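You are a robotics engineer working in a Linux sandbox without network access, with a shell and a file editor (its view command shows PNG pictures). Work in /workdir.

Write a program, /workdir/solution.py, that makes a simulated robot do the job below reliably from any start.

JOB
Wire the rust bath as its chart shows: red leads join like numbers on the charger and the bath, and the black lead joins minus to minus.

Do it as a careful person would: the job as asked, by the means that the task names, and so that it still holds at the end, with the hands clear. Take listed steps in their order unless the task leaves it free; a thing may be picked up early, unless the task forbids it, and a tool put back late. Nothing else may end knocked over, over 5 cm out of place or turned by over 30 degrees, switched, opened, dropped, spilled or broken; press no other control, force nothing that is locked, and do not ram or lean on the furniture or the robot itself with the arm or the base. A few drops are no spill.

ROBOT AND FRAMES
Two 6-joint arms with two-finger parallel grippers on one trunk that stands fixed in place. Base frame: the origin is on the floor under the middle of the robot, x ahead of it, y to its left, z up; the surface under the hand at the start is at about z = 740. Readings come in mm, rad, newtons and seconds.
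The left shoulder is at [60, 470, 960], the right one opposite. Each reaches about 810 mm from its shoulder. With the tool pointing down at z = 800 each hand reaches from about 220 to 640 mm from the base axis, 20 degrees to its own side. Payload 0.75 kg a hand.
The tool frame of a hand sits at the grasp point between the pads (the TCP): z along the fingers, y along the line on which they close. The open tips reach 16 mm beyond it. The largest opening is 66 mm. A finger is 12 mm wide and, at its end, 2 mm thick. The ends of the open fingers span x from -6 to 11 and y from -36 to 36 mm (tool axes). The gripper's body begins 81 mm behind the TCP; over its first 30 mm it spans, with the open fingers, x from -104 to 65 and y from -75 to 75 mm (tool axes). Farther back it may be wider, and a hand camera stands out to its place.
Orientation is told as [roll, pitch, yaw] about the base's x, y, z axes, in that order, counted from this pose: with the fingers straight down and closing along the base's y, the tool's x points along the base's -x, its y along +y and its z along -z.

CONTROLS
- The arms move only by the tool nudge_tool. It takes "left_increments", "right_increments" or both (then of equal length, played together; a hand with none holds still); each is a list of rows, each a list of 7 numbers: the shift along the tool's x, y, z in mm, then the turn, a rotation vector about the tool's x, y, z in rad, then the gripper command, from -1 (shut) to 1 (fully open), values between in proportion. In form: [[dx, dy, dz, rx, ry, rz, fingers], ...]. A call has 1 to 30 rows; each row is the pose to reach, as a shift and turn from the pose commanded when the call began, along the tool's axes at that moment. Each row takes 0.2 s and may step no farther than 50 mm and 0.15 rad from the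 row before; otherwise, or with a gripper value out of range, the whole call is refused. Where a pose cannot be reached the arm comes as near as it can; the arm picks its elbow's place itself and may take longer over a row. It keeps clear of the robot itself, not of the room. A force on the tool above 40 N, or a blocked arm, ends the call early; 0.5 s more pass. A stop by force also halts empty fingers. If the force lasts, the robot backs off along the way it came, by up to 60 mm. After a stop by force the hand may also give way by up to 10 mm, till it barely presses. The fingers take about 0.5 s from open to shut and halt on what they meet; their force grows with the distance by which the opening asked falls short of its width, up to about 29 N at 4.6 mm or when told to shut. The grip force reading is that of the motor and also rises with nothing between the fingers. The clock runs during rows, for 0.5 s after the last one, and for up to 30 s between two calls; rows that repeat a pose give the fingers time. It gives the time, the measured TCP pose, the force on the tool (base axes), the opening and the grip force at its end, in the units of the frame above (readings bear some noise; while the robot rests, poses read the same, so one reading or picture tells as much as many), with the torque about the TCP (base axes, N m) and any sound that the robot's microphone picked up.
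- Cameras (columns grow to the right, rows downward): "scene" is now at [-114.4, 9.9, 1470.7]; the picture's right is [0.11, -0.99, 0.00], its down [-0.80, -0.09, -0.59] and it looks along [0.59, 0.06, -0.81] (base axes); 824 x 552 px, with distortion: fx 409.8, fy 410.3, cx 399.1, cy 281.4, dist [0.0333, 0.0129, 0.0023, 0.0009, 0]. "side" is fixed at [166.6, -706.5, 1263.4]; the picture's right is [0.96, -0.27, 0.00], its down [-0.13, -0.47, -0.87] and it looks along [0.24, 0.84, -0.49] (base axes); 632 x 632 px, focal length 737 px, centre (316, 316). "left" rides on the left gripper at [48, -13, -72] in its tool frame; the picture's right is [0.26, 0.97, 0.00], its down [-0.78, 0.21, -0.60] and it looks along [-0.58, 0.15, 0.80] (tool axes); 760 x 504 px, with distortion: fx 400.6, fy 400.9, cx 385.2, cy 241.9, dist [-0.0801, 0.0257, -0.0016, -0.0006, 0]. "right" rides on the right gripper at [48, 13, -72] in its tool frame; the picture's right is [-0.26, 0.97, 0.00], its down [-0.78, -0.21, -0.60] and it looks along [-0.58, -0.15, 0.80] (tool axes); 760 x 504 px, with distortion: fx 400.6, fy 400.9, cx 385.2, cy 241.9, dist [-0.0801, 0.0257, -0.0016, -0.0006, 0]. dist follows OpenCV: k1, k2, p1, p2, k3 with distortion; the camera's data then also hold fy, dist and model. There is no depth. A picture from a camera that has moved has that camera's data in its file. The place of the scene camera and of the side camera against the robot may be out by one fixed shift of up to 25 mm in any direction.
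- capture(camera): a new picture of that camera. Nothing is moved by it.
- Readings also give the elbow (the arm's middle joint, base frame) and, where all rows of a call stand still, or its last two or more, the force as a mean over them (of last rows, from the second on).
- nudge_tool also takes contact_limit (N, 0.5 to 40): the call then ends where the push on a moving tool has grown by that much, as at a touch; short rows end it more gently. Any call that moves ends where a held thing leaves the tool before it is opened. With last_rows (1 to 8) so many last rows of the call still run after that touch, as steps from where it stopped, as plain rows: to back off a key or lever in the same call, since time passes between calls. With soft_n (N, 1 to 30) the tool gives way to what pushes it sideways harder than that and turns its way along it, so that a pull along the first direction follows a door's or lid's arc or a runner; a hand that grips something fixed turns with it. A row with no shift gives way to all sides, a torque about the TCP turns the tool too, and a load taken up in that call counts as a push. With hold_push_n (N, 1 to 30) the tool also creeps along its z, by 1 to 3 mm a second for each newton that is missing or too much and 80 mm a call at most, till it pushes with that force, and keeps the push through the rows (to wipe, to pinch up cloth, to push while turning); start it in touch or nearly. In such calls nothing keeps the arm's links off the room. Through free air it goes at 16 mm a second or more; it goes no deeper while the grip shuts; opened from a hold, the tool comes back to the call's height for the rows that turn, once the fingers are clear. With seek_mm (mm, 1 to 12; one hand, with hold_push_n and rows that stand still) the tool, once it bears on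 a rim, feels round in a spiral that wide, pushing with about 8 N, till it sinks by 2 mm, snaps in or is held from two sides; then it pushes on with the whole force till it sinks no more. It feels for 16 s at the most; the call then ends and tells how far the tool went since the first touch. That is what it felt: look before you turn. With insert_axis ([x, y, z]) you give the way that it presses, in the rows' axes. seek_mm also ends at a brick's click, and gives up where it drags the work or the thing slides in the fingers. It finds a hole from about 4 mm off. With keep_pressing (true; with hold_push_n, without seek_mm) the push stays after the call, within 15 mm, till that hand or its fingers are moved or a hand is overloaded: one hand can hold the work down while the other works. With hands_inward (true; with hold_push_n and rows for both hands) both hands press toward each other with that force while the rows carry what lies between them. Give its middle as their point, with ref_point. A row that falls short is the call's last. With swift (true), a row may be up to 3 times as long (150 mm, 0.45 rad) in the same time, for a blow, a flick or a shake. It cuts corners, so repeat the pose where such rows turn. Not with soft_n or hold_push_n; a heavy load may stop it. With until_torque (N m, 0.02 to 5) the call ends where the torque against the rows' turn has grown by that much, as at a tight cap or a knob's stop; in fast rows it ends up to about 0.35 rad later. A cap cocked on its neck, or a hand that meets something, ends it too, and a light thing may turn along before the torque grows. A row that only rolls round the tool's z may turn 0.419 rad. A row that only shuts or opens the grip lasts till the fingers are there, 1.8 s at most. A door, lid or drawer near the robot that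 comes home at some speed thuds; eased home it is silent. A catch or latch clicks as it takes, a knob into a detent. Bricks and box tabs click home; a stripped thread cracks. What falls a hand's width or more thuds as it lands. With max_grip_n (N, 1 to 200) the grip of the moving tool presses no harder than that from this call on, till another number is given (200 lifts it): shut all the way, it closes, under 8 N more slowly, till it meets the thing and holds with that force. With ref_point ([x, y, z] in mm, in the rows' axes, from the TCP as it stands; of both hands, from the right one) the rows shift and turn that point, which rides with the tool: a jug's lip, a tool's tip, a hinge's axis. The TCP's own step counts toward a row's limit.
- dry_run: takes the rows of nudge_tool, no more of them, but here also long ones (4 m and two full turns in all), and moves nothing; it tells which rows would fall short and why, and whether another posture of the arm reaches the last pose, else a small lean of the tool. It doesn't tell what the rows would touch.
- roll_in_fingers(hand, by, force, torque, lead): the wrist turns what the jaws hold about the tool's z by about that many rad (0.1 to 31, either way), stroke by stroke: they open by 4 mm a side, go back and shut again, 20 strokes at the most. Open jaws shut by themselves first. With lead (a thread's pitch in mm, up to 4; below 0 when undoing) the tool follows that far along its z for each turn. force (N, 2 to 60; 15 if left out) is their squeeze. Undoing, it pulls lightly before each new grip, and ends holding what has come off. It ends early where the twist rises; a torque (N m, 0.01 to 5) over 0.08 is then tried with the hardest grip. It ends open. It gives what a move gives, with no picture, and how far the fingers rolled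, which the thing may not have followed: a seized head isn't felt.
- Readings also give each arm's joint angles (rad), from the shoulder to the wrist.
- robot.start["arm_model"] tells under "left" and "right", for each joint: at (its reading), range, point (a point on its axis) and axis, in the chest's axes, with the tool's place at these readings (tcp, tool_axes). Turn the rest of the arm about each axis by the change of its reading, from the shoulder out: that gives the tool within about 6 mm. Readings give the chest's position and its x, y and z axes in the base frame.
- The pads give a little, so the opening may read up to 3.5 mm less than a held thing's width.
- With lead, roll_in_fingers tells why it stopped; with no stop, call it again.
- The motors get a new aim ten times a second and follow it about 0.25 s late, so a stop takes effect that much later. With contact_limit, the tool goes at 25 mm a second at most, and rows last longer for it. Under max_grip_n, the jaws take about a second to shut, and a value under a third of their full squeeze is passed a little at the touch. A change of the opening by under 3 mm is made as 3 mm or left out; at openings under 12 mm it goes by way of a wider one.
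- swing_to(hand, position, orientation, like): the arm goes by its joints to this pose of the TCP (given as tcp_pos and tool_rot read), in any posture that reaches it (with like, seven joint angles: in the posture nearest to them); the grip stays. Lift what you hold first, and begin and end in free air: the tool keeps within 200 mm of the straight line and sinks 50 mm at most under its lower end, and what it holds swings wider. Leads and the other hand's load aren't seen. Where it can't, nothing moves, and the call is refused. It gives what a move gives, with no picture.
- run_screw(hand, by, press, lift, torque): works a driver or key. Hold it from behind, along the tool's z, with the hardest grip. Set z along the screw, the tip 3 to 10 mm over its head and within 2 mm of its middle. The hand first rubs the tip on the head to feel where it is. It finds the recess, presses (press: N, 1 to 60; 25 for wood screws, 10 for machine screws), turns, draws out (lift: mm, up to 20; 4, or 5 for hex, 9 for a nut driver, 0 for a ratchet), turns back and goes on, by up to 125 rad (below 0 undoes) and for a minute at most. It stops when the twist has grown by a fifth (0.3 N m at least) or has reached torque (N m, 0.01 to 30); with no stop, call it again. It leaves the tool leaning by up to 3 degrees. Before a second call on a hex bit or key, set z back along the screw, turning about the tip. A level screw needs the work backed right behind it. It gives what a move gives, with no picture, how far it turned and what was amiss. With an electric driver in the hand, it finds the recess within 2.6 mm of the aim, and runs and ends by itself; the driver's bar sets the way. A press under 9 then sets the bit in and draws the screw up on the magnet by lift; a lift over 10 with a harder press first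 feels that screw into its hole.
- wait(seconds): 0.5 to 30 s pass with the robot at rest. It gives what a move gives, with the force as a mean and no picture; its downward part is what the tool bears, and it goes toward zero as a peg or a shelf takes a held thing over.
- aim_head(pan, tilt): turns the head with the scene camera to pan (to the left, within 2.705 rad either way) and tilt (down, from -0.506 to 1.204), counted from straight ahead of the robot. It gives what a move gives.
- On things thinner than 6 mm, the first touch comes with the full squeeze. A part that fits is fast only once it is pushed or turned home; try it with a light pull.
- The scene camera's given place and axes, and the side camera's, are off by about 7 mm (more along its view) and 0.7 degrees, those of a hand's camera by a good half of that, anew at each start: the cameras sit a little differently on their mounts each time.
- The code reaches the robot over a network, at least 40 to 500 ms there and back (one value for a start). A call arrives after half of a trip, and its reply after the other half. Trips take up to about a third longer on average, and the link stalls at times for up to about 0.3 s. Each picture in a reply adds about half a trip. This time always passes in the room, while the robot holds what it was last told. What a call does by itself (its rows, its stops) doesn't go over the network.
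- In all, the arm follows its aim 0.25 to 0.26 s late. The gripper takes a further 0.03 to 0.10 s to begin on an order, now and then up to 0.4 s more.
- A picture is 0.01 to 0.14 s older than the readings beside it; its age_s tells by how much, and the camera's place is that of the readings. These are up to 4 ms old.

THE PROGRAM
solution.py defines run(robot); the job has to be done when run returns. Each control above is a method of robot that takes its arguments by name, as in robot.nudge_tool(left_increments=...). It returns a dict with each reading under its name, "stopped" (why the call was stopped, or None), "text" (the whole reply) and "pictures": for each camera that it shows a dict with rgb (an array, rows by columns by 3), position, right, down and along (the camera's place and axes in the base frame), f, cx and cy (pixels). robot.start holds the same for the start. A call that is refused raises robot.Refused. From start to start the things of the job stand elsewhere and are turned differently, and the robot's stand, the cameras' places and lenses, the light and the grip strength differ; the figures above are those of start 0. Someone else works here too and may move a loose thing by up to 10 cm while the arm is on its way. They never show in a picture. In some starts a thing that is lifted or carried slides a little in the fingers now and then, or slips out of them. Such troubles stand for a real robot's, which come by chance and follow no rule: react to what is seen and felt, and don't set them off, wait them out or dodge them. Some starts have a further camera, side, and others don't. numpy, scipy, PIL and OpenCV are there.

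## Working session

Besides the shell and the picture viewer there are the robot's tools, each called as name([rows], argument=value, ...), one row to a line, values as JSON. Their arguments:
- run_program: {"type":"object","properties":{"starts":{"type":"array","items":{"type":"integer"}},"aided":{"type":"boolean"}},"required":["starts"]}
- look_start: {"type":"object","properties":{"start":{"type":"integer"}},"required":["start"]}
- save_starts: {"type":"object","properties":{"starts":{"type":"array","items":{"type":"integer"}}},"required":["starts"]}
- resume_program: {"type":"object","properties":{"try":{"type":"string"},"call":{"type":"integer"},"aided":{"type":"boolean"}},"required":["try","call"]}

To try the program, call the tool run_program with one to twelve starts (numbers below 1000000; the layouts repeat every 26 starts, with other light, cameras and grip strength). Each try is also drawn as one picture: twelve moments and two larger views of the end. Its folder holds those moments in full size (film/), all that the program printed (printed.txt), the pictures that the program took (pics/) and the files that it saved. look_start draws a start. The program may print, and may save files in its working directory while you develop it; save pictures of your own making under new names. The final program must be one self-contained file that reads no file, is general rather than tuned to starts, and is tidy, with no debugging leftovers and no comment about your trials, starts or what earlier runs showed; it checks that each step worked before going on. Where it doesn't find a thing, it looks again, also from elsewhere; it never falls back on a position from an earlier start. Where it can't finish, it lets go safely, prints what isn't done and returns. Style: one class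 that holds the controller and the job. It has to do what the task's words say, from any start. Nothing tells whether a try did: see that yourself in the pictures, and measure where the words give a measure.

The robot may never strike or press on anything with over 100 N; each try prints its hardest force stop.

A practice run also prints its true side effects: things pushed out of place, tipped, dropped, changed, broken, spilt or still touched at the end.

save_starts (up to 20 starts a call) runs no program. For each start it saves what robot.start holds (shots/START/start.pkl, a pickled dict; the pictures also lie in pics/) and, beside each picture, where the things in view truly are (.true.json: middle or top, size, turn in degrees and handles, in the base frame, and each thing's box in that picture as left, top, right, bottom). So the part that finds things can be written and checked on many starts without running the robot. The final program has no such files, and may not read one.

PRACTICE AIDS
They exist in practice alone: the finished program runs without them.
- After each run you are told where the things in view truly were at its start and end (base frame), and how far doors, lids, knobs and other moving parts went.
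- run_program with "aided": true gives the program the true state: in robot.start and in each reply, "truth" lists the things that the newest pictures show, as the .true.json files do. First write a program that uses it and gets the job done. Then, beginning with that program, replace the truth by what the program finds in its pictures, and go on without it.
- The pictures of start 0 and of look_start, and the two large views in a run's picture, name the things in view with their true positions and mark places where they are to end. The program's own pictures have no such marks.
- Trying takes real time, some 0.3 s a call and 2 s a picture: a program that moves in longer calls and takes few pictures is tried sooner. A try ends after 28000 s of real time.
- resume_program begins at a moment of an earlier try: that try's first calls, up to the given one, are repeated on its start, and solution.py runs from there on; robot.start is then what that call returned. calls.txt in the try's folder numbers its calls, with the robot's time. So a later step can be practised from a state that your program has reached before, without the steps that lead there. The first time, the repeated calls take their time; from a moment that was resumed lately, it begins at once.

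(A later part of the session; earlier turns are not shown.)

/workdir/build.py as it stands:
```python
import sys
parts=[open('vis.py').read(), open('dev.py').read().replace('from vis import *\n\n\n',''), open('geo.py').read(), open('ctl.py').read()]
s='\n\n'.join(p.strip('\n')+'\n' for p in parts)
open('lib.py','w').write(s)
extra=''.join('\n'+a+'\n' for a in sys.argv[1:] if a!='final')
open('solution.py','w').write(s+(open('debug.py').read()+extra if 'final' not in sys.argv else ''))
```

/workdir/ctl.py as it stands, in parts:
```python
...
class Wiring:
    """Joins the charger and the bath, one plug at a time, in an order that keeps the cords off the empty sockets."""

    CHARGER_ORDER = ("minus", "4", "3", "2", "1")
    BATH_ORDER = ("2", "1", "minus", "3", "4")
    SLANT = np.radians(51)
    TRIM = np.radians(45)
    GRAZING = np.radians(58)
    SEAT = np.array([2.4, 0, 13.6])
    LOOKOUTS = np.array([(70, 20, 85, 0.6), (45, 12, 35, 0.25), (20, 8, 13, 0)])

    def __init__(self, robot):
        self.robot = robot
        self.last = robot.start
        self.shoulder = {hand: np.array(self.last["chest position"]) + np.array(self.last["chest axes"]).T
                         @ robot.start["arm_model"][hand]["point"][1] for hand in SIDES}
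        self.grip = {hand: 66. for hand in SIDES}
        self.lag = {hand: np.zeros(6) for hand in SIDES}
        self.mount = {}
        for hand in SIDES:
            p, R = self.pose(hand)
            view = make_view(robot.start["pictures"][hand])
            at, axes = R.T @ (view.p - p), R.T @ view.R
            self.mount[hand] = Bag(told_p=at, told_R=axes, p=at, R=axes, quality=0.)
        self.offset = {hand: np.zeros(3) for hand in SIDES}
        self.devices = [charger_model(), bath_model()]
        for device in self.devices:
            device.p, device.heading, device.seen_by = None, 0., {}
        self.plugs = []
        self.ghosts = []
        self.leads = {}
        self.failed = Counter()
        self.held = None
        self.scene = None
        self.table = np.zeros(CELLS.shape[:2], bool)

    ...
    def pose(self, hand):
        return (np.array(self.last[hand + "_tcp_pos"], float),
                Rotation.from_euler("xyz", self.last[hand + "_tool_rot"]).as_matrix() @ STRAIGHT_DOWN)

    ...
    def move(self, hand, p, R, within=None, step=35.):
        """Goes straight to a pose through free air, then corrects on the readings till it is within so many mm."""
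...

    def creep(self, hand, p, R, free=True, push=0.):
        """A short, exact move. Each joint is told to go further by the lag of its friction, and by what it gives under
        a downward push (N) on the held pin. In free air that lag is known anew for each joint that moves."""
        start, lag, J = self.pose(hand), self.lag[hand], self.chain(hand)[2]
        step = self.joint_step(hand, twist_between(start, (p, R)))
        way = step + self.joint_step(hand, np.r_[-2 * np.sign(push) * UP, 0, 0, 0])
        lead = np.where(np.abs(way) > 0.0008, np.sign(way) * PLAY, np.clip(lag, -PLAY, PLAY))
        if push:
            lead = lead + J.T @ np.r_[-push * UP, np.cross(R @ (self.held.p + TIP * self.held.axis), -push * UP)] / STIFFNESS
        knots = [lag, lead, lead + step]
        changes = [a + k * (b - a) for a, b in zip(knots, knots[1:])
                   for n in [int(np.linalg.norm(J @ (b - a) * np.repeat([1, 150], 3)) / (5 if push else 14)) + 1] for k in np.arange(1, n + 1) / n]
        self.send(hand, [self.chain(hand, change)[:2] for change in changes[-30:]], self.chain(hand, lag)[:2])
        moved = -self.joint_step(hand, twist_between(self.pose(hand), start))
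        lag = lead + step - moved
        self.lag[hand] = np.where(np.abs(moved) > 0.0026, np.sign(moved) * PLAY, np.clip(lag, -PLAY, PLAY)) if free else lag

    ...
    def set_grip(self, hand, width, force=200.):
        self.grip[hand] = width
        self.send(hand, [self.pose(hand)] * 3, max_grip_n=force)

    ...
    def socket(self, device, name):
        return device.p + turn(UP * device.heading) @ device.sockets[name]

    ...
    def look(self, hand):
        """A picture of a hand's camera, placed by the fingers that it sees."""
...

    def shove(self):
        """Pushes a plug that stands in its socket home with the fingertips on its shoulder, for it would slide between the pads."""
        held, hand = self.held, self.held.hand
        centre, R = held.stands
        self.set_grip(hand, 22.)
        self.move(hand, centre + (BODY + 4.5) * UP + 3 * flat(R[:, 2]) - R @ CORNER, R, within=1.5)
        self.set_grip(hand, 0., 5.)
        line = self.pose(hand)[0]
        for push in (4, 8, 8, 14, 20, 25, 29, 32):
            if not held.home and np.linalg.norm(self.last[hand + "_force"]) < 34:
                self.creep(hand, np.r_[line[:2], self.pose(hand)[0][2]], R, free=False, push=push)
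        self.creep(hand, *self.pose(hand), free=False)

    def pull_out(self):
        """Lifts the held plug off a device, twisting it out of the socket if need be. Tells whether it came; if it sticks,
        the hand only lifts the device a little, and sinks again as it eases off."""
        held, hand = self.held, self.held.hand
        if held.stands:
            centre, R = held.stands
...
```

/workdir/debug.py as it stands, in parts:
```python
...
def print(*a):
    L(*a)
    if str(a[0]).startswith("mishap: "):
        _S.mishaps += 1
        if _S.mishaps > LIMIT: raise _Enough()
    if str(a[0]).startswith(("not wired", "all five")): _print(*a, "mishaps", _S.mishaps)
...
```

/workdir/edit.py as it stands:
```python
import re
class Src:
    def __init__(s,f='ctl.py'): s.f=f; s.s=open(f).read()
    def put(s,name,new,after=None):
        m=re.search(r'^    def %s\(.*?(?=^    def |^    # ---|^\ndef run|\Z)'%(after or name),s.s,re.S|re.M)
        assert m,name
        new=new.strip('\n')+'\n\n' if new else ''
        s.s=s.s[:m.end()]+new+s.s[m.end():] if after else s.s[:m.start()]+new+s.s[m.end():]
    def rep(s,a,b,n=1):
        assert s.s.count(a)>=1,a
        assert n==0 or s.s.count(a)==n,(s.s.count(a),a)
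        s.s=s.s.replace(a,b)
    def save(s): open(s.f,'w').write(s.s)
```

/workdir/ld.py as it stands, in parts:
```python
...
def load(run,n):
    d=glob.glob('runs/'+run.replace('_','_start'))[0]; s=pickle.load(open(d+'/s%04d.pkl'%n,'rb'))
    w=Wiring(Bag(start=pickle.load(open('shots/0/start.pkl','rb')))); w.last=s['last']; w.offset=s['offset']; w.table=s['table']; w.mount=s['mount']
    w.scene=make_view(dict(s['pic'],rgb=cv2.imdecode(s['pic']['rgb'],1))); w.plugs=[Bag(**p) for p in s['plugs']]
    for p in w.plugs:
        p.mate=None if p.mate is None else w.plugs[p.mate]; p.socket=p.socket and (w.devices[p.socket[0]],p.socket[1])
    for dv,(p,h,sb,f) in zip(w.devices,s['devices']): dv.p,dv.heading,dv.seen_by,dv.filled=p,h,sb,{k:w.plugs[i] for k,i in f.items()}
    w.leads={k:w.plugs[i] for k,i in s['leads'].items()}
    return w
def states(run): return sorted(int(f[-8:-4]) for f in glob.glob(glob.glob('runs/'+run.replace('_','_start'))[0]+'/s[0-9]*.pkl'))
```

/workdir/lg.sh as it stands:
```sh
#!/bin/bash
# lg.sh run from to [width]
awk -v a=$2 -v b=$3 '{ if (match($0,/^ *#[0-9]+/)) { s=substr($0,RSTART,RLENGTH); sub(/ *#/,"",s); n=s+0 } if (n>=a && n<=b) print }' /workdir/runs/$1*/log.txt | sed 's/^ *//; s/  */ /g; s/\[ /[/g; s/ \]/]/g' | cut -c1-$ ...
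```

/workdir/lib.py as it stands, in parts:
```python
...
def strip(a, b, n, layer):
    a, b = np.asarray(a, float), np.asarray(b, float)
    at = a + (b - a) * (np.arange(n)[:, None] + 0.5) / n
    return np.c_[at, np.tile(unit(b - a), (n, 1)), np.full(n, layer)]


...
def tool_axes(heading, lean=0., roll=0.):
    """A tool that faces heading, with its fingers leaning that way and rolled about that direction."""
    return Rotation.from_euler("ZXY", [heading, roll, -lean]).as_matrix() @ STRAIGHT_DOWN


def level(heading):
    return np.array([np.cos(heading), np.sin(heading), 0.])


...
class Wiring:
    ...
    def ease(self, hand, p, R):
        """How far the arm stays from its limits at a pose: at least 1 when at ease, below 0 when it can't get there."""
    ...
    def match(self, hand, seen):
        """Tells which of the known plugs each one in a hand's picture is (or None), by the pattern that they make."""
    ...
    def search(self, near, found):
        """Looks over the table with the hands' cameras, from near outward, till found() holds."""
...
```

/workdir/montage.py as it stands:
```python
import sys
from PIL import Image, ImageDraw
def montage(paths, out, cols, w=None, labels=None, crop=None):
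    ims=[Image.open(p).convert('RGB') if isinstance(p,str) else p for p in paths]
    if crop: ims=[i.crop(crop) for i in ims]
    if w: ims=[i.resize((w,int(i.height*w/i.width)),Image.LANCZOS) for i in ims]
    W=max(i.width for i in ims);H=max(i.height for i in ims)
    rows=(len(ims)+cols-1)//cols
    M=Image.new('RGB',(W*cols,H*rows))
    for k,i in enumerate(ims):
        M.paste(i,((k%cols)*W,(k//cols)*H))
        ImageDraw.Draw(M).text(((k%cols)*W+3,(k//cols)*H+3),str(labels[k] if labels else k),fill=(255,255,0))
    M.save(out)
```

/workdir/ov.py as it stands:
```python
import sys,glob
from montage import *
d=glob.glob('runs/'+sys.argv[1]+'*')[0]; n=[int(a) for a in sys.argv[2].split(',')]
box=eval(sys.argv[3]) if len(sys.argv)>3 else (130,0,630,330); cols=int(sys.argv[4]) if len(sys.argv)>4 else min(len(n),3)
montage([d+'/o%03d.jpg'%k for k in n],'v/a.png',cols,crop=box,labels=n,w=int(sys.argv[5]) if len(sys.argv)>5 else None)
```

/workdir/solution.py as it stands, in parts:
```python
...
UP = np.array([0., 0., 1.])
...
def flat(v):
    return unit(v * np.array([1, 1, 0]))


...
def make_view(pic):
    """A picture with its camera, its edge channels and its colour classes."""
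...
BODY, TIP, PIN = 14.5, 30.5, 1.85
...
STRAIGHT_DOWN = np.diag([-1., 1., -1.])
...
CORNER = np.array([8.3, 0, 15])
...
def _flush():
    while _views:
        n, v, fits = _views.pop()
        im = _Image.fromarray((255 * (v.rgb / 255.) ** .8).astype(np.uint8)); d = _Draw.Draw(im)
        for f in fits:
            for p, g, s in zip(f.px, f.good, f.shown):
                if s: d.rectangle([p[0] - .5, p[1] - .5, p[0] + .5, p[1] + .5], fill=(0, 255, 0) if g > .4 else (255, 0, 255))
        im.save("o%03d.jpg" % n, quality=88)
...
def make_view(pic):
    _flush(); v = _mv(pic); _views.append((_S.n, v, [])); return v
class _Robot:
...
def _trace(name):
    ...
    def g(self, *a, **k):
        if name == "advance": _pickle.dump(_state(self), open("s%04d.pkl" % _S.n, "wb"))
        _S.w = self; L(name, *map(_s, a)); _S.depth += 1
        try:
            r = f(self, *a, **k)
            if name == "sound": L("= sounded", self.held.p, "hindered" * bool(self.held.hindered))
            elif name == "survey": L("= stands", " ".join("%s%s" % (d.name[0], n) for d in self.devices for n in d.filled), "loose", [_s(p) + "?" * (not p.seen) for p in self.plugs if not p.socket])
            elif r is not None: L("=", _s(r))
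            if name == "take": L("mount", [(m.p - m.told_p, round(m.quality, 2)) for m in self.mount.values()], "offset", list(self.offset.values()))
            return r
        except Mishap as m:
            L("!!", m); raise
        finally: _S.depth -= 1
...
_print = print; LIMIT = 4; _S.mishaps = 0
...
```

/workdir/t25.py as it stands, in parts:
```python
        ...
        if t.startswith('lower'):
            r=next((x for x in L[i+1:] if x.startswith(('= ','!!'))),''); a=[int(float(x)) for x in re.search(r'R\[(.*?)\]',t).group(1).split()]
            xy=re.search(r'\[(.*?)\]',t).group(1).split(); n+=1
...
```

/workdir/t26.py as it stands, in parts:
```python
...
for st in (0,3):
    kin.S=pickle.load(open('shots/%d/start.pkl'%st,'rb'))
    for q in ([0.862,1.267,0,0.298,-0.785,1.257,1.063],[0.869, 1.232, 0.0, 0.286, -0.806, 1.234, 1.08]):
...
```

View /workdir/v/a.png

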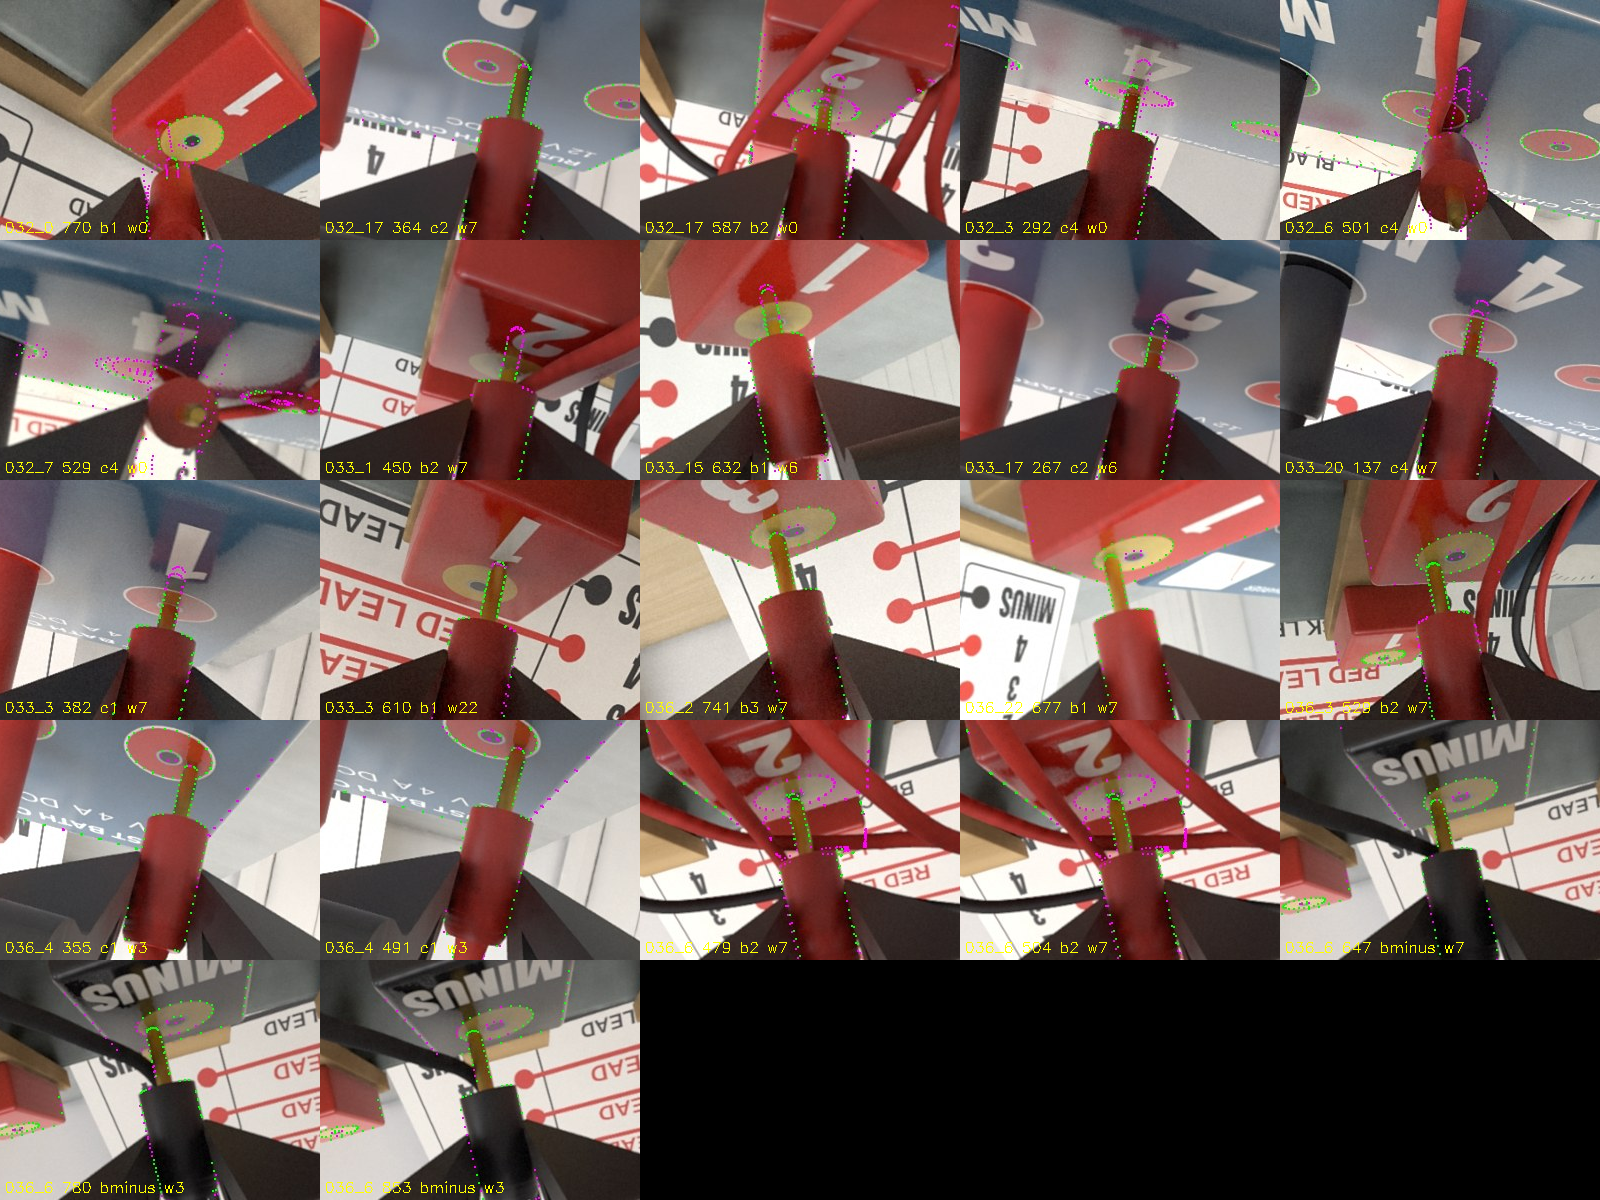

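```bash
cd /workdir && python3 t30.py | paste - - | cut -c1-200; ./lg.sh 036_start22 664 712 130 | grep -vE "^(held|dev)"
```

```text
032_start0 770 r b1 head 60 w 0.0 F 31.0 --	032_start1 805 l b2 head -1 w 6.1 F 22.0 SNAP
032_start12 322 l cminus head -1 w 3.4 F 18.0 SNAP	032_start17 364 l c2 head 2 w 7.0 F 27.0 --
032_start17 422 l c2 head 2 w 3.4 F 20.0 SNAP	032_start17 587 l b2 head 1 w 0.0 F 36.0 --
032_start20 604 l b2 head -2 w 5.0 F 17.0 SNAP	032_start20 687 l b1 head 5 w 6.7 F 24.0 SNAP
032_start20 853 r bminus head 20 w 3.8 F 25.0 SNAP	032_start3 292 l c4 head 0 w 0.0 F 36.0 --
032_start6 501 l c4 head 0 w 0.0 F 35.0 --	032_start7 529 l c4 head 5 w 0.0 F 35.0 --
032_start7 750 l c4 head 5 w 6.8 F 20.0 SNAP	032_start9 310 l c3 head 0 w 6.8 F 19.0 SNAP
032_start9 389 l c2 head 0 w 3.8 F 23.0 SNAP	032_start9 534 r b2 head 13 w 3.4 F 17.0 SNAP
033_start1 228 l c3 head 10 w 3.5 F 27.0 SNAP	033_start1 450 l b2 head -2 w 7.0 F 29.0 --
033_start11 218 l c3 head 1 w 2.9 F 32.0 SNAP	033_start15 632 r b1 head 55 w 6.4 F 31.0 --
033_start15 1354 r b4 head 3 w 7.4 F 24.0 SNAP	033_start17 267 l c2 head 2 w 5.7 F 32.0 --
033_start20 137 l c4 head 4 w 6.7 F 32.0 --	033_start20 209 l c4 head 4 w 7.0 F 25.0 SNAP
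033_start3 382 l c1 head 0 w 6.6 F 32.0 --	033_start3 610 l b1 head 6 w 21.7 F 6.0 --
033_start7 528 l c3 head 6 w 3.0 F 20.0 SNAP	033_start7 628 l c2 head 5 w 3.0 F 34.0 SNAP
033_start7 1038 r bminus head 0 w 7.2 F 28.0 SNAP	036_start2 741 r b3 head -12 w 6.8 F 24.0 --
036_start22 92 l cminus head -2 w 7.4 F 21.0 SNAP	036_start22 677 r b1 head 68 w 7.1 F 29.0 --
036_start22 699 r b1 head 68 w 6.2 F 18.0 SNAP	036_start3 352 l c2 head 0 w 2.4 F 18.0 SNAP
036_start3 529 r b2 head 29 w 7.3 F 30.0 --	036_start3 709 l b1 head -53 w 5.9 F 25.0 SNAP
036_start4 155 l c4 head 5 w 3.7 F 26.0 SNAP	036_start4 355 l c1 head 5 w 3.3 F 34.0 --
036_start4 491 l c1 head 5 w 3.0 F 30.0 --	036_start4 568 l c1 head 5 w 7.0 F 26.0 SNAP
036_start4 792 l b1 head -67 w 7.4 F 26.0 SNAP	036_start6 479 r b2 head -2 w 7.2 F 30.0 --
036_start6 504 r b2 head -2 w 7.3 F 29.0 --	036_start6 647 r bminus head -1 w 7.4 F 31.0 --
036_start6 780 r bminus head -1 w 2.9 F 32.0 --	036_start6 853 r bminus head -1 w 2.9 F 35.0 --
036_start9 424 r b2 head 13 w 5.8 F 31.0 SNAP	036_start9 553 r b1 head 59 w 6.3 F 20.0 SNAP
036_start9 810 r b4 head -1 w 3.6 F 21.0 SNAP	
#664 t881 r 2 c[604.1 -58.4 896.1] F5 -> [603.6 -58.6 892.2] F [-0. 0. 1.] w 13.6 
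#665 t882 r 2 c[603.6 -58.8 892.2] F5 -> [603.4 -59. 891.1] F [0. -2. 6.] w 13.6 
#666 t883 r 3 c[603.5 -59.1 891.1] F7 -> [603.4 -59.9 887.6] F [2. -2. 4.] w 13.8 
#667 t884 r 3 c[603.5 -60.2 887.5] F7 -> [603.7 -60. 886.7] F [1. 1. 6.] w 13.6 
#668 t886 r 3 c[604. -60.2 886.7] F10 -> [603.8 -60.1 885.9] F [-0. 2. 8.] w 13.8 
#669 t888 r 7 c[603. -60.1 885.9] F12 -> [603.3 -60.1 882.] F [11. 6. 5.] w 13.8 
#670 t891 r 9 c[604. -60.2 881.9] F12 -> [604. -60. 883.3] F [-2. -2. 12.] w 13.8 
#671 t893 r 7 c[603. -60.1 883.3] F15 -> [603. -60.1 881.6] F [12. 8. 8.] w 13.8 
#672 t895 r 8 c[604. -60.2 881.5] F15 -> [604. -59.8 882.4] F [-0. 0. 13.] w 13.8 
#673 t897 r 7 c[603. -60.1 882.4] F17 -> [603.1 -60.1 880.9] F [15. 11. 10.] w 13.8 
#674 t900 r 9 c[604. -60.2 880.9] F17 -> [604.3 -60.1 881.8] F [-2. -1. 16.] w 13.8 
#675 t902 r 7 c[603. -60.1 881.8] F20 -> [602.7 -60.2 880.3] F [14. 9. 11.] w 13.8 
#676 t904 r 9 c[604. -60.2 880.2] F20 -> [603.8 -60.3 881.3] F [0. 2. 17.] w 13.8 
#677 t906 r 5 c[603.8 -60.3 881.3] -> [603.7 -60.4 881.5] F [2. 2. -1.] w 13.8 
= 10.73
shove
#678 t908 r 3 -> [603.3 -60.1 881.7] F [0. 0. 0.] w 21.6 {'max_grip_n': 200.0} 
#679 t909 r 4 c[602.7 -58.1 907.1] -> [603.3 -57. 906.7] F [6. 3. -2.] w 21.6 
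#680 t912 r 3 -> [603.5 -58.1 905.2] F [6. 3. 0.] w 6.2 {'max_grip_n': 5.0} 
#681 t914 r 8 c[603.5 -58.1 905.2] F4 -> [603.5 -58.1 905.] F [3. 1. 6.] w 6.2 
#682 t916 r 3 c[603.5 -58.1 905.] F8 -> [603.2 -58.2 904.9] F [1. 1. 7.] w 6.2 
#683 t917 r 2 c[603.5 -58.1 904.9] F8 -> [603.1 -58.3 904.7] F [3. 2. 7.] w 6.2 
#684 t918 r 5 c[603.5 -58.1 904.7] F14 -> [602.6 -59.2 902.5] F [5. 3. 14.] w 6.9 
#685 t920 r 4 c[603.5 -58.1 902.5] F20 -> [602.6 -59.1 902.4] F [4. 1. 16.] w 6.9 
#686 t922 r 5 c[603.5 -58.1 902.4] F25 -> [602.7 -59. 901.3] F [3. 3. 22.] w 7.1 
#687 t923 r 4 c[603.5 -58.1 901.3] F29 -> [602.6 -59. 901.2] F [7. 6. 26.] w 7.1 
#688 t924 r 3 c[603.5 -58.1 901.2] F32 -> [602.6 -59. 901.2] F [9. 7. 29.] w 7.1 
#689 t927 r 8 c[602.6 -59. 901.2] -> [602.7 -59. 901.6] F [5. 4. 2.] w 7.1 
pull_out
#690 t928 r 3 -> [601.7 -59. 901.6] F [2. 2. 1.] w 22.1 {'max_grip_n': 200.0} 
#691 t930 r 3 c[600.4 -62.5 882.4] -> [602. -61. 895.] F [2. 0. 2.] w 22.1 
#692 t931 r 2 c[600.4 -62.5 882.4] -> [599.6 -62.9 881.6] F [0. 1. 1.] w 22.1 
#693 t932 r 3 -> [600.1 -64.4 880.6] F [-2. -1. 2.] w 13.8 {'max_grip_n': 200.0} 
#694 t934 r 6 c[600.8 -64.7 884.6] F-2 -> [600.7 -64.1 881.1] F [-4. -2. -4.] w 13.8 
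#695 t937 r 9 c[599.4 -64.1 885.1] F-5 -> [600.2 -63.3 879.9] F [5. 2. -5.] w 13.8 
#696 t939 r 8 c[600.8 -64.7 883.9] F-8 -> [600.3 -63.7 883.8] F [-8. -4. -10.] w 13.8 
#697 t942 r 10 c[599.4 -64.1 887.8] F-11 -> [602.7 -62.2 880.1] F [10. 4. -7.] w 13.8 
#698 t944 r 9 c[600.8 -64.7 884.1] F-14 -> [603.7 -61.3 900.9] F [-7. -3. -8.] w 13.8 
#699 t945 r 2 c[603.7 -61.3 900.9] -> [600.3 -60.5 884.2] F [6. 3. -10.] w 13.8 
= False
shove
#700 t947 r 3 -> [601. -59.9 888.1] F [3. 2. -2.] w 21.6 {'max_grip_n': 200.0} 
#701 t948 r 3 c[602.7 -58.1 907.1] -> [599.9 -57.3 891.5] F [-0. -1. -2.] w 21.6 
#702 t949 r 3 c[602.7 -58.1 907.1] -> [603.4 -58.5 908.3] F [0. 1. -2.] w 21.6 
#703 t952 r 3 -> [603.2 -58. 910.1] F [-1. -1. 0.] w 5.3 {'max_grip_n': 5.0} 
#704 t954 r 9 c[603.2 -58. 910.1] F4 -> [602.2 -58.9 905.9] F [-1. -1. 3.] w 5.5 
#705 t956 r 4 c[603.2 -58. 905.9] F8 -> [602.2 -59.1 903.6] F [-5. -4. 7.] w 6.2 
#706 t958 r 2 c[603.2 -58. 903.6] F8 -> [602.4 -59.1 903.4] F [-7. -4. 7.] w 6.2 
#707 t959 r 5 c[603.2 -58. 903.4] F14 -> [602.5 -59.3 902.2] F [-3. -3. 14.] w 6.4 
#708 t961 r 5 c[603.2 -58. 902.2] F20 -> [601.7 -60.1 897.9] F [-5. -3. 18.] w 6.2 ['heard: snap']
#709 t963 r 5 c[601.7 -60.1 897.9] -> [601.7 -59.8 898.2] F [1. -0. 4.] w 6.2 
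gap
#710 pic right true [598.0, -42.0, 857.0] tilt 1 yaw -128.0
= 0 
#711 t964 r 3 -> [601.2 -60.9 896.4] F [-1. 1. 0.] w 26.2 {'max_grip_n': 200.0} 
#712 t966 r 5 c[590.8 -86.9 912.4] -> [592.3 -85.7 914.] F [7. 2. -1.] w 26.2 
```

```bash
cd /workdir && cat > t31.py <<'E'
import re,glob,sys,numpy as np
for d in sorted(glob.glob('runs/%s_start*'%(sys.argv[1] if len(sys.argv)>1 else '03[3-9]'))):
    try: T=open(d+'/log.txt').read().split('\n')
    except: continue
    for i,l in enumerate(T):
        s=l.strip()
        m=re.match(r'#(\d+)',s)
        if m: n=int(m.group(1))
        if s.startswith('approach'): sock=s.split()[1][0]+s.split()[2]; head=float(s.split()[3])
        if s=='shove':
            ind=len(l)-len(l.lstrip()); j=i+1; out=[]; snap=False; p0=None
            c,sn=np.cos(head),np.sin(head); M=np.array([[c,sn,0],[-sn,c,0],[0,0,1]])
            while j<len(T) and len(T[j])-len(T[j].lstrip())>ind:
                m=re.search(r' F(\d+) -> \[(.*?)\] F \[(.*?)\] w ([\d.]+)',T[j])
                if m:
                    p=M@np.array(m.group(2).split(),float); p0=p if p0 is None else p0; F=M@np.array(m.group(3).split(),float); w=m.group(4)
                    if int(m.group(1))>=14: out.append('%d,%d,%d'%tuple(F.round())); last=p-p0
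                snap|='snap' in T[j]; j+=1
            if out: print(d[5:].replace('start',''),n,sock,'SNAP' if snap else '--  ','w',w,' | '.join(out),last.round(1))
E
python3 t31.py
```

```text
033_1 228 c3 SNAP w 3.5 2,-2,17 | 8,-7,23 | 8,-7,27 [-0.5 -0.5 -2.4]
033_1 450 b2 --   w 7.0 1,-1,10 | 4,0,18 | 2,-2,24 | 3,-1,27 | 5,-2,29 [-0.9  1.9 -8.1]
033_11 218 c3 SNAP w 2.9 4,-2,20 | 7,-3,24 | 4,0,26 | 8,-2,31 | 8,-2,32 [-0.5  0.5 -3.4]
033_15 632 b1 --   w 6.2 -1,1,14 | 4,1,22 | 10,-3,25 | 12,-2,28 | 14,-3,31 [-1.8  0.6 -6.4]
033_15 1354 b4 SNAP w 7.4 4,2,10 | 3,1,18 | 0,-1,23 | 2,0,24 [-2.   0.1 -9.3]
033_17 267 c2 --   w 5.7 15,-5,14 | 12,-4,17 | 9,-1,24 | 10,-2,29 | 12,-4,32 [-0.3  0.9 -5.9]
033_20 137 c4 --   w 6.5 7,-3,13 | 6,-3,21 | 11,-5,26 | 8,-2,27 | 15,-6,32 [ 0.5  0.4 -2.9]
033_20 209 c4 SNAP w 6.8 3,-1,12 | 4,-1,20 | 4,1,21 | 6,-1,22 | 7,-4,25 [-1.1  0.7 -7.8]
033_3 382 c1 --   w 6.6 3,0,13 | 19,-5,16 | 13,-1,21 | 7,0,25 | 9,0,32 [ 0.2  0.9 -2.3]
033_7 528 c3 SNAP w 3.0 1,1,14 | 6,-2,20 [ 0.6 -0.1 -4.1]
033_7 628 c2 SNAP w 3.0 2,1,16 | 5,-2,21 | 7,-2,27 | 8,-3,32 | 10,-5,34 [-0.2  0.4 -2.5]
033_7 1038 bminus SNAP w 7.2 2,0,17 | 8,9,24 | 9,8,28 [-0.6 -1.5 -8.7]
036_2 741 b3 --   w 6.8 7,4,13 | 6,2,14 | 5,2,18 | 6,2,24 | 5,3,23 [-0.4 -0.5 -3.3]
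036_22 92 cminus SNAP w 7.4 -1,3,11 | 3,0,17 | 5,-1,21 [ -0.5   1.  -10.9]
036_22 677 b1 --   w 7.1 5,-4,14 | 2,-3,16 | 4,-2,22 | 8,-4,26 | 10,-6,29 [-1.2  0.5 -3.8]
036_22 699 b1 SNAP w 6.2 -4,2,14 | -5,4,18 [-1.3  0.  -8. ]
036_3 352 c2 SNAP w 2.4 0,2,16 | 2,2,18 [-0.5  0.9 -2. ]
036_3 529 b2 --   w 7.3 2,0,10 | 11,5,22 | 9,3,23 | 5,1,23 | 11,3,30 [-2.2 -0.8 -6.6]
036_3 709 b1 SNAP w 5.9 -1,1,12 | -7,0,22 | -14,-1,25 [ -7.9   0.4 -15.5]
036_4 155 c4 SNAP w 3.7 4,0,11 | 5,-1,18 | 3,1,23 | 8,-4,26 [-0.4  0.5 -2. ]
036_4 355 c1 --   w 3.3 1,0,14 | 4,0,18 | 10,-4,27 | 8,-2,29 | 9,-2,34 [-0.1  0.3 -2.3]
036_4 491 c1 --   w 3.0 4,-1,16 | 7,-1,22 | 10,-2,27 | 6,-1,26 | 11,-2,30 [ 0.1  1.1 -2.3]
036_4 568 c1 SNAP w 7.0 4,0,9 | 5,0,18 | 5,0,20 | 7,-1,26 [-1.5  0.5 -7.7]
036_4 792 b1 SNAP w 7.4 -1,-2,12 | 3,3,19 | 1,-2,23 | 5,1,26 [-1.6 -1.1 -9.3]
036_6 479 b2 --   w 7.3 0,1,13 | -1,-1,18 | -1,-4,24 | -1,-2,27 | 0,0,30 [-1.6 -0.1 -7.3]
036_6 504 b2 --   w 7.3 2,0,13 | 1,3,19 | -2,-1,21 | 1,2,27 | 3,1,29 [-1.9 -0.7 -7.7]
036_6 647 bminus --   w 7.4 5,4,9 | 2,3,20 | 0,-1,23 | 3,1,27 | 4,2,31 [-0.7 -1.3 -7.6]
036_6 780 bminus --   w 3.0 0,-2,17 | 5,3,25 | 8,6,29 | 6,2,32 | 6,2,31 [ 0.7 -0.1 -2. ]
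036_6 853 bminus --   w 3.0 2,0,15 | 3,1,21 | 3,0,26 | 6,1,29 | 5,2,35 [ 0.4 -0.3 -1.5]
036_9 424 b2 SNAP w 5.2 -2,-1,15 | 7,4,21 | 4,2,23 | 6,5,24 | -8,-4,31 [-5.7  1.3 -7.1]
036_9 553 b1 SNAP w 6.5 1,-2,6 | -14,3,20 [ -6.3   0.  -14.9]
036_9 810 b4 SNAP w 3.6 0,1,15 | 3,3,21 [-2.1 -1.3 -3.6]
```

```bash
cd /workdir && cat > rs.py <<'E'
# rs.py run_start call exp.py [defs...] -> solution.py that restores the program's state at that call and runs go(w)
import sys,re,glob,pickle,base64,subprocess,numpy as np
run,n,exp=sys.argv[1],int(sys.argv[2]),sys.argv[3]
d=glob.glob('runs/'+run.replace('_','_start'))[0]
k=max(int(f[-8:-4]) for f in glob.glob(d+'/s[0-9]*.pkl') if int(f[-8:-4])<=n)
s=pickle.load(open(d+'/s%04d.pkl'%k,'rb'))
st=pickle.load(open('shots/%d/start.pkl'%(int(run.split('_')[1])%26),'rb'))
s['model']=st['arm_model']; s['start']={a:b for a,b in st.items() if a not in('pictures','truth')}
T=open(d+'/log.txt').read().split('\n'); info={}
for i,l in enumerate(T):
    t=l.strip(); m=re.match(r'#(\d+)',t)
    if m and int(m.group(1))>n:
        for u in T[i:i+4]:
            g=re.search(r' [cm]\[(.*?)\] ->',u)
            if g: info['goal']=[float(x) for x in g.group(1).split()]; break
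        break
    if t.startswith('approach'): info.update(dev=int(t.split()[1]=='bath'),name=t.split()[2],heading=float(t.split()[3]))
    if t.startswith('lower'): info.update(hand=t.split()[1],R=[float(x) for x in re.search(r'R\[(.*?)\]',t).group(1).split()])
    if t.startswith('take'): info['plug']=[float(x) for x in re.search(r'\[(.*?)\]',t).group(1).split()]
    if t.startswith('= sounded'): info['p']=[float(x) for x in re.search(r'\[(.*?)\]',t).group(1).split()]
    if t.startswith('held'): info['slant']=float(t.split()[-1])
print(k,info)
subprocess.run(['python3','build.py','LIMIT=3'])
s['devices']=[(p,h,{a:vars(b) for a,b in sb.items()},f) for p,h,sb,f in s['devices']]; s['mount']={a:vars(b) for a,b in s['mount'].items()}
open('solution.py','a').write('''
import base64
_D=_pickle.loads(base64.b64decode(%r)); INFO=%r
def run(robot):
    s=_D; real=robot.start; R=_Robot(robot)
    pic=dict(s['pic'],rgb=cv2.imdecode(s['pic']['rgb'],1)); _S.scene=s['pic']
    R.start={**s['start'],'pictures':{'left':pic,'right':pic},**({'truth':1} if 'truth' in real else {})}
    w=Wiring(R); _S.w=w; _S.n=%d; w.last=real if 'left_tcp_pos' in real else s['last']; w.offset=s['offset']; w.table=s['table']; w.mount={a:Bag(**b) for a,b in s['mount'].items()}
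    w.scene=make_view(pic); w.plugs=[Bag(**p) for p in s['plugs']]
    for p in w.plugs:
        p.mate=None if p.mate is None else w.plugs[p.mate]; p.socket=p.socket and (w.devices[p.socket[0]],p.socket[1])
    for dv,(p,h,sb,f) in zip(w.devices,s['devices']): dv.p,dv.heading,dv.seen_by,dv.filled=p,h,{a:Bag(**b) for a,b in sb.items()},{k:w.plugs[i] for k,i in f.items()}
    w.leads={k:w.plugs[i] for k,i in s['leads'].items()}
    if %r:
        I=INFO; hand=I['hand']; Q=Rotation.from_euler('ZXY',I['R'],degrees=True).as_matrix()@STRAIGHT_DOWN; a=np.radians(I['slant'])
        plug=min(w.plugs,key=lambda p:np.linalg.norm(p.p[:2]-I['plug'])); w.grip[hand]=0.
        centre=np.array(I['goal'])-(BODY+4.5)*UP-3*flat(Q[:,2])+Q@CORNER
        w.held=Bag(hand=hand,plug=plug,p=np.array(I['p']),axis=np.array([np.sin(a),0,np.cos(a)]),style=(w.TRIM,0,False),stands=(centre,Q),home=False,hindered=False)
    try: go(w)
    except _Enough: _print('gave up')
    except Exception: _print(_tb.format_exc()[-500:])
    _flush()
'''%(base64.b64encode(pickle.dumps(s)),info,n,n>k)+open(exp).read()+'\n'+'\n'.join(sys.argv[4:])+'\n')
E
cat > ed10.py <<'E'
from edit import Src
s=Src('ctl.py')
s.rep('''def creep(self, hand, p, R, free=True, push=0.):
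        """A short, exact move. Each joint is told to go further by the lag of its friction, and by what it gives under
        a downward push (N) on the held pin. In free air that lag is known anew for each joint that moves."""''',
'''def creep(self, hand, p, R, free=True, push=0., drag=np.zeros(3)):
        """A short, exact move. Each joint is told to go further by the lag of its friction, and by what it gives under a
        downward push and a sideways drag (N) on the held plug. In free air that lag is known anew for each joint that moves."""''')
s.rep('''J.T @ np.r_[-push * UP, np.cross(''','''J.T @ np.r_[drag - push * UP, np.cross(''')
s.put('shove','''    def shove(self):
        """Pushes a plug that stands in its socket home with the fingertips on its shoulder, for it would slide between the pads.
        A side load jams the pin, so the hand works off the one that it feels, and then rocks about that."""
        held, hand = self.held, self.held.hand
        centre, R = held.stands
        ahead, left, drag = flat(R[:, 2]), np.cross(UP, flat(R[:, 2])), np.zeros(3)
        self.set_grip(hand, 22.)
        self.move(hand, centre + (BODY + 4.5) * UP + 3 * ahead - R @ CORNER, R, within=1.5)
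        self.set_grip(hand, 0., 5.)
        line = self.pose(hand)[0]
        for push, forth, aside in self.SHOVES:
            force = np.array(self.last[hand + "_force"])
            if held.home or np.linalg.norm(force) > 37 or np.linalg.norm((self.pose(hand)[0] - line)[:2]) > 6:
                break
            drag = np.clip(drag + (push > 10) * 0.7 * (force * [1, 1, 0] + forth * ahead + aside * left), -14, 14)
            self.creep(hand, np.r_[line[:2], self.pose(hand)[0][2]], R, free=False, push=push, drag=drag)
        self.creep(hand, *self.pose(hand), free=False)
''')
s.rep('''    LOOKOUTS =''','''    SHOVES = ((4, 0, 0), (8, 0, 0), (14, 0, 0), (20, 0, 0), (25, 0, 0), (28, 0, 0), (28, 6, 0), (28, 0, 6), (28, 0, -6), (28, -8, 0),
              (31, 0, 0), (31, 9, 0), (31, 0, 0))
    LOOKOUTS =''')
s.save()
E
python3 ed10.py && cat > y1.py <<'E'
def tail(k=0):
    for l in open('log.txt').read().split('\n'):
        if '#' in l or '!!' in l: _print(' '.join(l.split()).replace("{'max_grip_n': ",'g').replace('[ ','[')[:110])
def go(w):
    w.shove(); w.look(w.held.hand); tail()
E
python3 rs.py 036_4 355 y1.py
```

```text
304 {'plug': [313.0, 327.0], 'hand': 'left', 'R': [7.0, -0.0, -51.0], 'slant': 51.8, 'dev': 0, 'name': '1', 'heading': 0.1, 'p': [2.7, 0.2, 12.5], 'goal': [560.2, 293.6, 873.2]}
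```

resume_program(try="036_start4", call=355, aided=true)

```text
start 4: the program ran to its end; ended at 471 s after 15 calls; force stops 0; side effects: rb lead0 a is still touched; picture: runs/037_start4/film.png
truly, at the start (base frame, mm): red lead middle [288.0, 45.0, 743.0]; red banana plug middle [304.0, 313.0, 747.0], turned 175.0 degrees; red banana plug middle [273.0, -224.0, 747.0], turned 175.0 degrees; red lead middle [336.0, 75.0, 743.0]; red banana plug middle [336.0, 344.0, 747.0], turned -180.0 degrees; red banana plug middle [336.0, -194.0, 747.0], turned 180.0 degrees; red lead middle [402.0, 77.0, 743.0]; red banana plug middle [402.0, 346.0, 747.0], turned -180.0 degrees; red banana plug middle [402.0, -192.0, 747.0], turned 180.0 degrees; red lead middle [453.0, 59.0, 743.0]; red banana plug middle [469.0, 329.0, 747.0], turned 170.0 degrees; red banana plug middle [481.0, -209.0, 747.0], turned 177.0 degrees; black lead middle [369.0, 80.0, 743.0]; black banana plug middle [369.0, 349.0, 747.0], turned -180.0 degrees; black banana plug middle [369.0, -189.0, 747.0], turned 180.0 degrees; blue charger middle [586.0, 212.0, 780.0], turned -85.0 degrees
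truly, at the end (base frame, mm): red lead middle [501.0, 137.0, 811.0]; red banana plug middle [561.0, 286.0, 831.0], turned 2.0 degrees; red banana plug middle [352.0, -33.0, 748.0], turned 145.0 degrees; red lead middle [487.0, 92.0, 794.0]; red banana plug middle [565.0, 248.0, 831.0], turned 3.0 degrees; red banana plug middle [356.0, -106.0, 748.0], turned 162.0 degrees; red lead middle [492.0, 63.0, 818.0]; red banana plug middle [569.0, 210.0, 831.0], turned 5.0 degrees; red banana plug middle [404.0, -142.0, 748.0], turned -4.0 degrees; red lead middle [479.0, 28.0, 806.0]; red banana plug middle [572.0, 172.0, 832.0], turned -25.0 degrees; red banana plug middle [459.0, -183.0, 748.0], turned -173.0 degrees; black lead middle [443.0, 11.0, 804.0]; black banana plug middle [576.0, 134.0, 831.0], turned -56.0 degrees; black banana plug middle [351.0, -208.0, 748.0], turned 167.0 degrees; blue charger middle [586.0, 212.0, 780.0], turned -85.0 degrees
#356 t452 l 3 -> [555.1 293.5 848.5] F [1. 0. -0.] w 21.5 g200.0}
#357 t453 l 4 c[560.2 293.6 873.2] -> [555.9 295.3 857.3] F [-1. 0. -2.] w 21.5
#358 t454 l 3 c[560.2 293.6 873.2] -> [560.3 293.1 873.1] F [0. -1. -3.] w 21.5
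#359 t457 l 3 -> [561.4 293. 876.4] F [1. -1. -0.] w 3.3 g5.0}
#360 t459 l 7 c[561.4 293. 876.4] F4 -> [561.5 293.4 876. ] F [3. -2. 9.] w 3.3
#361 t460 l 2 c[561.4 293. 876. ] F8 -> [561.3 293.5 876.1] F [2. 0. 8.] w 3.3
#362 t462 l 4 c[561.4 293. 876.1] F14 -> [561.6 293.7 875.3] F [2. -1. 16.] w 3.3
#363 t463 l 4 c[561.4 293. 875.3] F20 -> [561.6 293.7 874.9] F [0. -1. 19.] w 3.7
#364 t464 l 3 c[561.4 293. 874.9] F25 -> [561.2 293.8 873.8] F [6. -1. 20.] w 3.7
#365 t465 l 2 c[561.4 293. 873.8] F28 -> [561.3 293.8 873.8] F [3. 1. 24.] w 3.7
#366 t467 l 3 c[561.4 293. 873.8] F28 -> [562.3 294.5 873.1] F [1. -2. 20.] w 3.7
#367 t468 l 3 c[561.4 293. 873.1] F28 -> [563.9 295.7 871.1] F [6. -6. 19.] w 4.4
#368 t469 l 5 c[561.4 293. 871.1] F28 -> [563.1 293. 864. ] F [8. 1. 18.] w 6.3 ['heard: snap']
#369 t471 l 4 c[563.1 293. 864. ] -> [563.6 292.8 864.3] F [1. -1. 4.] w 6.7
#370 pic left true [561.0, 286.0, 831.0] tilt 1 yaw 2.0
```

```bash
cd /workdir; python3 rs.py 036_6 479 y1.py
```

```text
373 {'plug': [354.0, -203.0], 'hand': 'right', 'R': [-1.0, -2.0, -58.0], 'slant': 57.4, 'dev': 1, 'name': '2', 'heading': -0.04, 'p': [4.6, 0.1, 5.8], 'goal': [504.4, -37.9, 901.8]}
```

resume_program(try="036_start6", call=479, aided=true)

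```text
start 6: the program ran to its end; ended at 593 s after 14 calls; force stops 0; side effects: rb lead1 b is still touched; rb lead1 is still touched; picture: runs/038_start6/film.png
truly, at the start (base frame, mm): red lead middle [238.0, -7.0, 743.0]; red banana plug middle [240.0, 262.0, 747.0], turned 178.0 degrees; red banana plug middle [236.0, -276.0, 747.0], turned 178.0 degrees; red lead middle [280.0, -34.0, 743.0]; red banana plug middle [274.0, 235.0, 747.0], turned 180.0 degrees; red banana plug middle [286.0, -303.0, 747.0], turned 179.0 degrees; red lead middle [352.0, -23.0, 743.0]; red banana plug middle [352.0, 246.0, 747.0], turned -180.0 degrees; red banana plug middle [352.0, -292.0, 747.0], turned 180.0 degrees; red lead middle [422.0, -28.0, 743.0]; red banana plug middle [431.0, 241.0, 747.0], turned 177.0 degrees; red banana plug middle [413.0, -297.0, 747.0], turned 176.0 degrees; black lead middle [319.0, -20.0, 743.0]; black banana plug middle [319.0, 249.0, 747.0], turned -180.0 degrees; black banana plug middle [319.0, -289.0, 747.0], turned 180.0 degrees; blue charger middle [533.0, 120.0, 780.0], turned -90.0 degrees
truly, at the end (base frame, mm): red lead middle [443.0, 36.0, 806.0]; red banana plug middle [517.0, 197.0, 831.0], turned -1.0 degrees; red banana plug middle [299.0, -149.0, 748.0], turned 146.0 degrees; red lead middle [495.0, 20.0, 854.0]; red banana plug middle [516.0, 159.0, 831.0], turned -1.0 degrees; red banana plug middle [508.0, -32.0, 860.0], turned 154.0 degrees; red lead middle [443.0, -41.0, 806.0]; red banana plug middle [516.0, 121.0, 831.0], turned -1.0 degrees; red banana plug middle [347.0, -256.0, 748.0], turned 167.0 degrees; red lead middle [456.0, -85.0, 801.0]; red banana plug middle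 [516.0, 83.0, 831.0], turned -26.0 degrees; red banana plug middle [406.0, -302.0, 748.0], turned -177.0 degrees; black lead middle [443.0, -104.0, 805.0]; black banana plug middle [516.0, 45.0, 831.0], turned 1.0 degrees; black banana plug middle [308.0, -297.0, 748.0], turned 157.0 degrees; grey rust bath middle [541.0, -120.0, 793.0], turned -92.0 degrees
#480 t575 r 3 -> [505.6 -36.9 872.5] F [-2. -2. 0.] w 21.5 g200.0}
#481 t576 r 4 c[504.4 -37.9 901.8] -> [501.7 -38.6 885.2] F [2. 6. -2.] w 21.5
#482 t577 r 3 c[504.4 -37.9 901.8] -> [504.9 -38.5 900.8] F [0. 0. -1.] w 21.5
#483 t579 r 3 -> [505.8 -38.3 904.1] F [2. 2. -0.] w 2.9 g5.0}
#484 t582 r 8 c[505.8 -38.3 904.1] F4 -> [506.4 -38.7 903.1] F [3. 4. 8.] w 2.9
#485 t583 r 3 c[505.8 -38.3 903.1] F8 -> [506.4 -38.8 903.1] F [1. -1. 9.] w 2.9
#486 t584 r 5 c[505.8 -38.3 903.1] F14 -> [506.5 -38.9 902.9] F [4. 3. 16.] w 3.0
#487 t586 r 4 c[505.8 -38.3 902.9] F20 -> [506.6 -39. 902.8] F [2. 1. 20.] w 3.0
#488 t587 r 4 c[505.8 -38.3 902.8] F25 -> [507.2 -38.9 902. ] F [3. 2. 25.] w 3.0
#489 t588 r 3 c[505.8 -38.3 902. ] F28 -> [507.8 -38.9 901.1] F [2. 2. 26.] w 3.0
#490 t590 r 4 c[505.8 -38.3 901.1] F28 -> [509.2 -39.8 900.7] F [-1. 1. 23.] w 3.0
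#491 t591 r 4 c[505.8 -38.3 900.7] F28 -> [508.2 -37.8 901. ] F [-1. -3. 23.] w 3.0 ['heard: snap']
#492 t593 r 5 c[508.2 -37.8 901. ] -> [508.1 -36.7 902.7] F [1. 2. 7.] w 2.9
#493 pic right true [508.0, -32.0, 860.0] tilt 1 yaw 154.0
```

```bash
cd /workdir && cat > y2.py <<'E'
def go(w):
    hand='right'; centre,R=w.held.stands; w.held=None
    w.set_grip(hand,26.); p,Q=w.pose(hand); w.move(hand,p-28*level(0)+16*UP,Q); w.move(hand,p-70*level(0)+90*UP,Q); w.grip[hand]=66.
    for head,lean,far in ((1.1,0.9,45),(0.5,0.9,45),(-0.6,0.9,45),(0.9,0.3,70)):
        Q=tool_axes(head,lean); p=centre+25*UP-Q[:,2]*far
        _print(w.ease(hand,p,Q))
        try: w.move(hand,p+40*UP-20*level(head),Q); w.move(hand,p,Q,within=5.); w.look(hand); _print(_S.n); w.move(hand,p+40*UP-20*level(head),Q)
        except Mishap as m: _print(m)
E
python3 rs.py 036_6 479 y2.py
```

```text
373 {'plug': [354.0, -203.0], 'hand': 'right', 'R': [-1.0, -2.0, -58.0], 'slant': 57.4, 'dev': 1, 'name': '2', 'heading': -0.04, 'p': [4.6, 0.1, 5.8], 'goal': [504.4, -37.9, 901.8]}
```

resume_program(try="036_start6", call=479, aided=true)

```text
start 6: the program ran to its end; ended at 601 s after 18 calls; force stops 0; side effects: none; picture: runs/039_start6/film.png
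truly, at the start (base frame, mm): red lead middle [238.0, -7.0, 743.0]; red banana plug middle [240.0, 262.0, 747.0], turned 178.0 degrees; red banana plug middle [236.0, -276.0, 747.0], turned 178.0 degrees; red lead middle [280.0, -34.0, 743.0]; red banana plug middle [274.0, 235.0, 747.0], turned 180.0 degrees; red banana plug middle [286.0, -303.0, 747.0], turned 179.0 degrees; red lead middle [352.0, -23.0, 743.0]; red banana plug middle [352.0, 246.0, 747.0], turned -180.0 degrees; red banana plug middle [352.0, -292.0, 747.0], turned 180.0 degrees; red lead middle [422.0, -28.0, 743.0]; red banana plug middle [431.0, 241.0, 747.0], turned 177.0 degrees; red banana plug middle [413.0, -297.0, 747.0], turned 176.0 degrees; black lead middle [319.0, -20.0, 743.0]; black banana plug middle [319.0, 249.0, 747.0], turned -180.0 degrees; black banana plug middle [319.0, -289.0, 747.0], turned 180.0 degrees; blue charger middle [533.0, 120.0, 780.0], turned -90.0 degrees
truly, at the end (base frame, mm): red lead middle [443.0, 36.0, 806.0]; red banana plug middle [517.0, 197.0, 831.0], turned -1.0 degrees; red banana plug middle [299.0, -149.0, 748.0], turned 146.0 degrees; red lead middle [495.0, 19.0, 855.0]; red banana plug middle [516.0, 159.0, 831.0], turned -1.0 degrees; red banana plug middle [507.0, -33.0, 860.0], turned 154.0 degrees; red lead middle [443.0, -41.0, 806.0]; red banana plug middle [516.0, 121.0, 831.0], turned -1.0 degrees; red banana plug middle [347.0, -256.0, 748.0], turned 167.0 degrees; red lead middle [455.0, -84.0, 801.0]; red banana plug middle [516.0, 83.0, 831.0], turned -26.0 degrees; red banana plug middle [406.0, -302.0, 748.0], turned -177.0 degrees; black lead middle [443.0, -104.0, 805.0]; black banana plug middle [516.0, 45.0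, 831.0], turned 1.0 degrees; black banana plug middle [308.0, -297.0, 748.0], turned 157.0 degrees; grey rust bath middle [541.0, -120.0, 793.0], turned -92.0 degrees
0.8419927086758179
486
0.5218820264262232
490
-1.1933576683641012
the right arm fell short
0.5313244728183406
496
```

```bash
cd /workdir && python3 ov.py 039_start6 486,490,496 "(100,0,660,400)" 3
```

```text
(no output)
```

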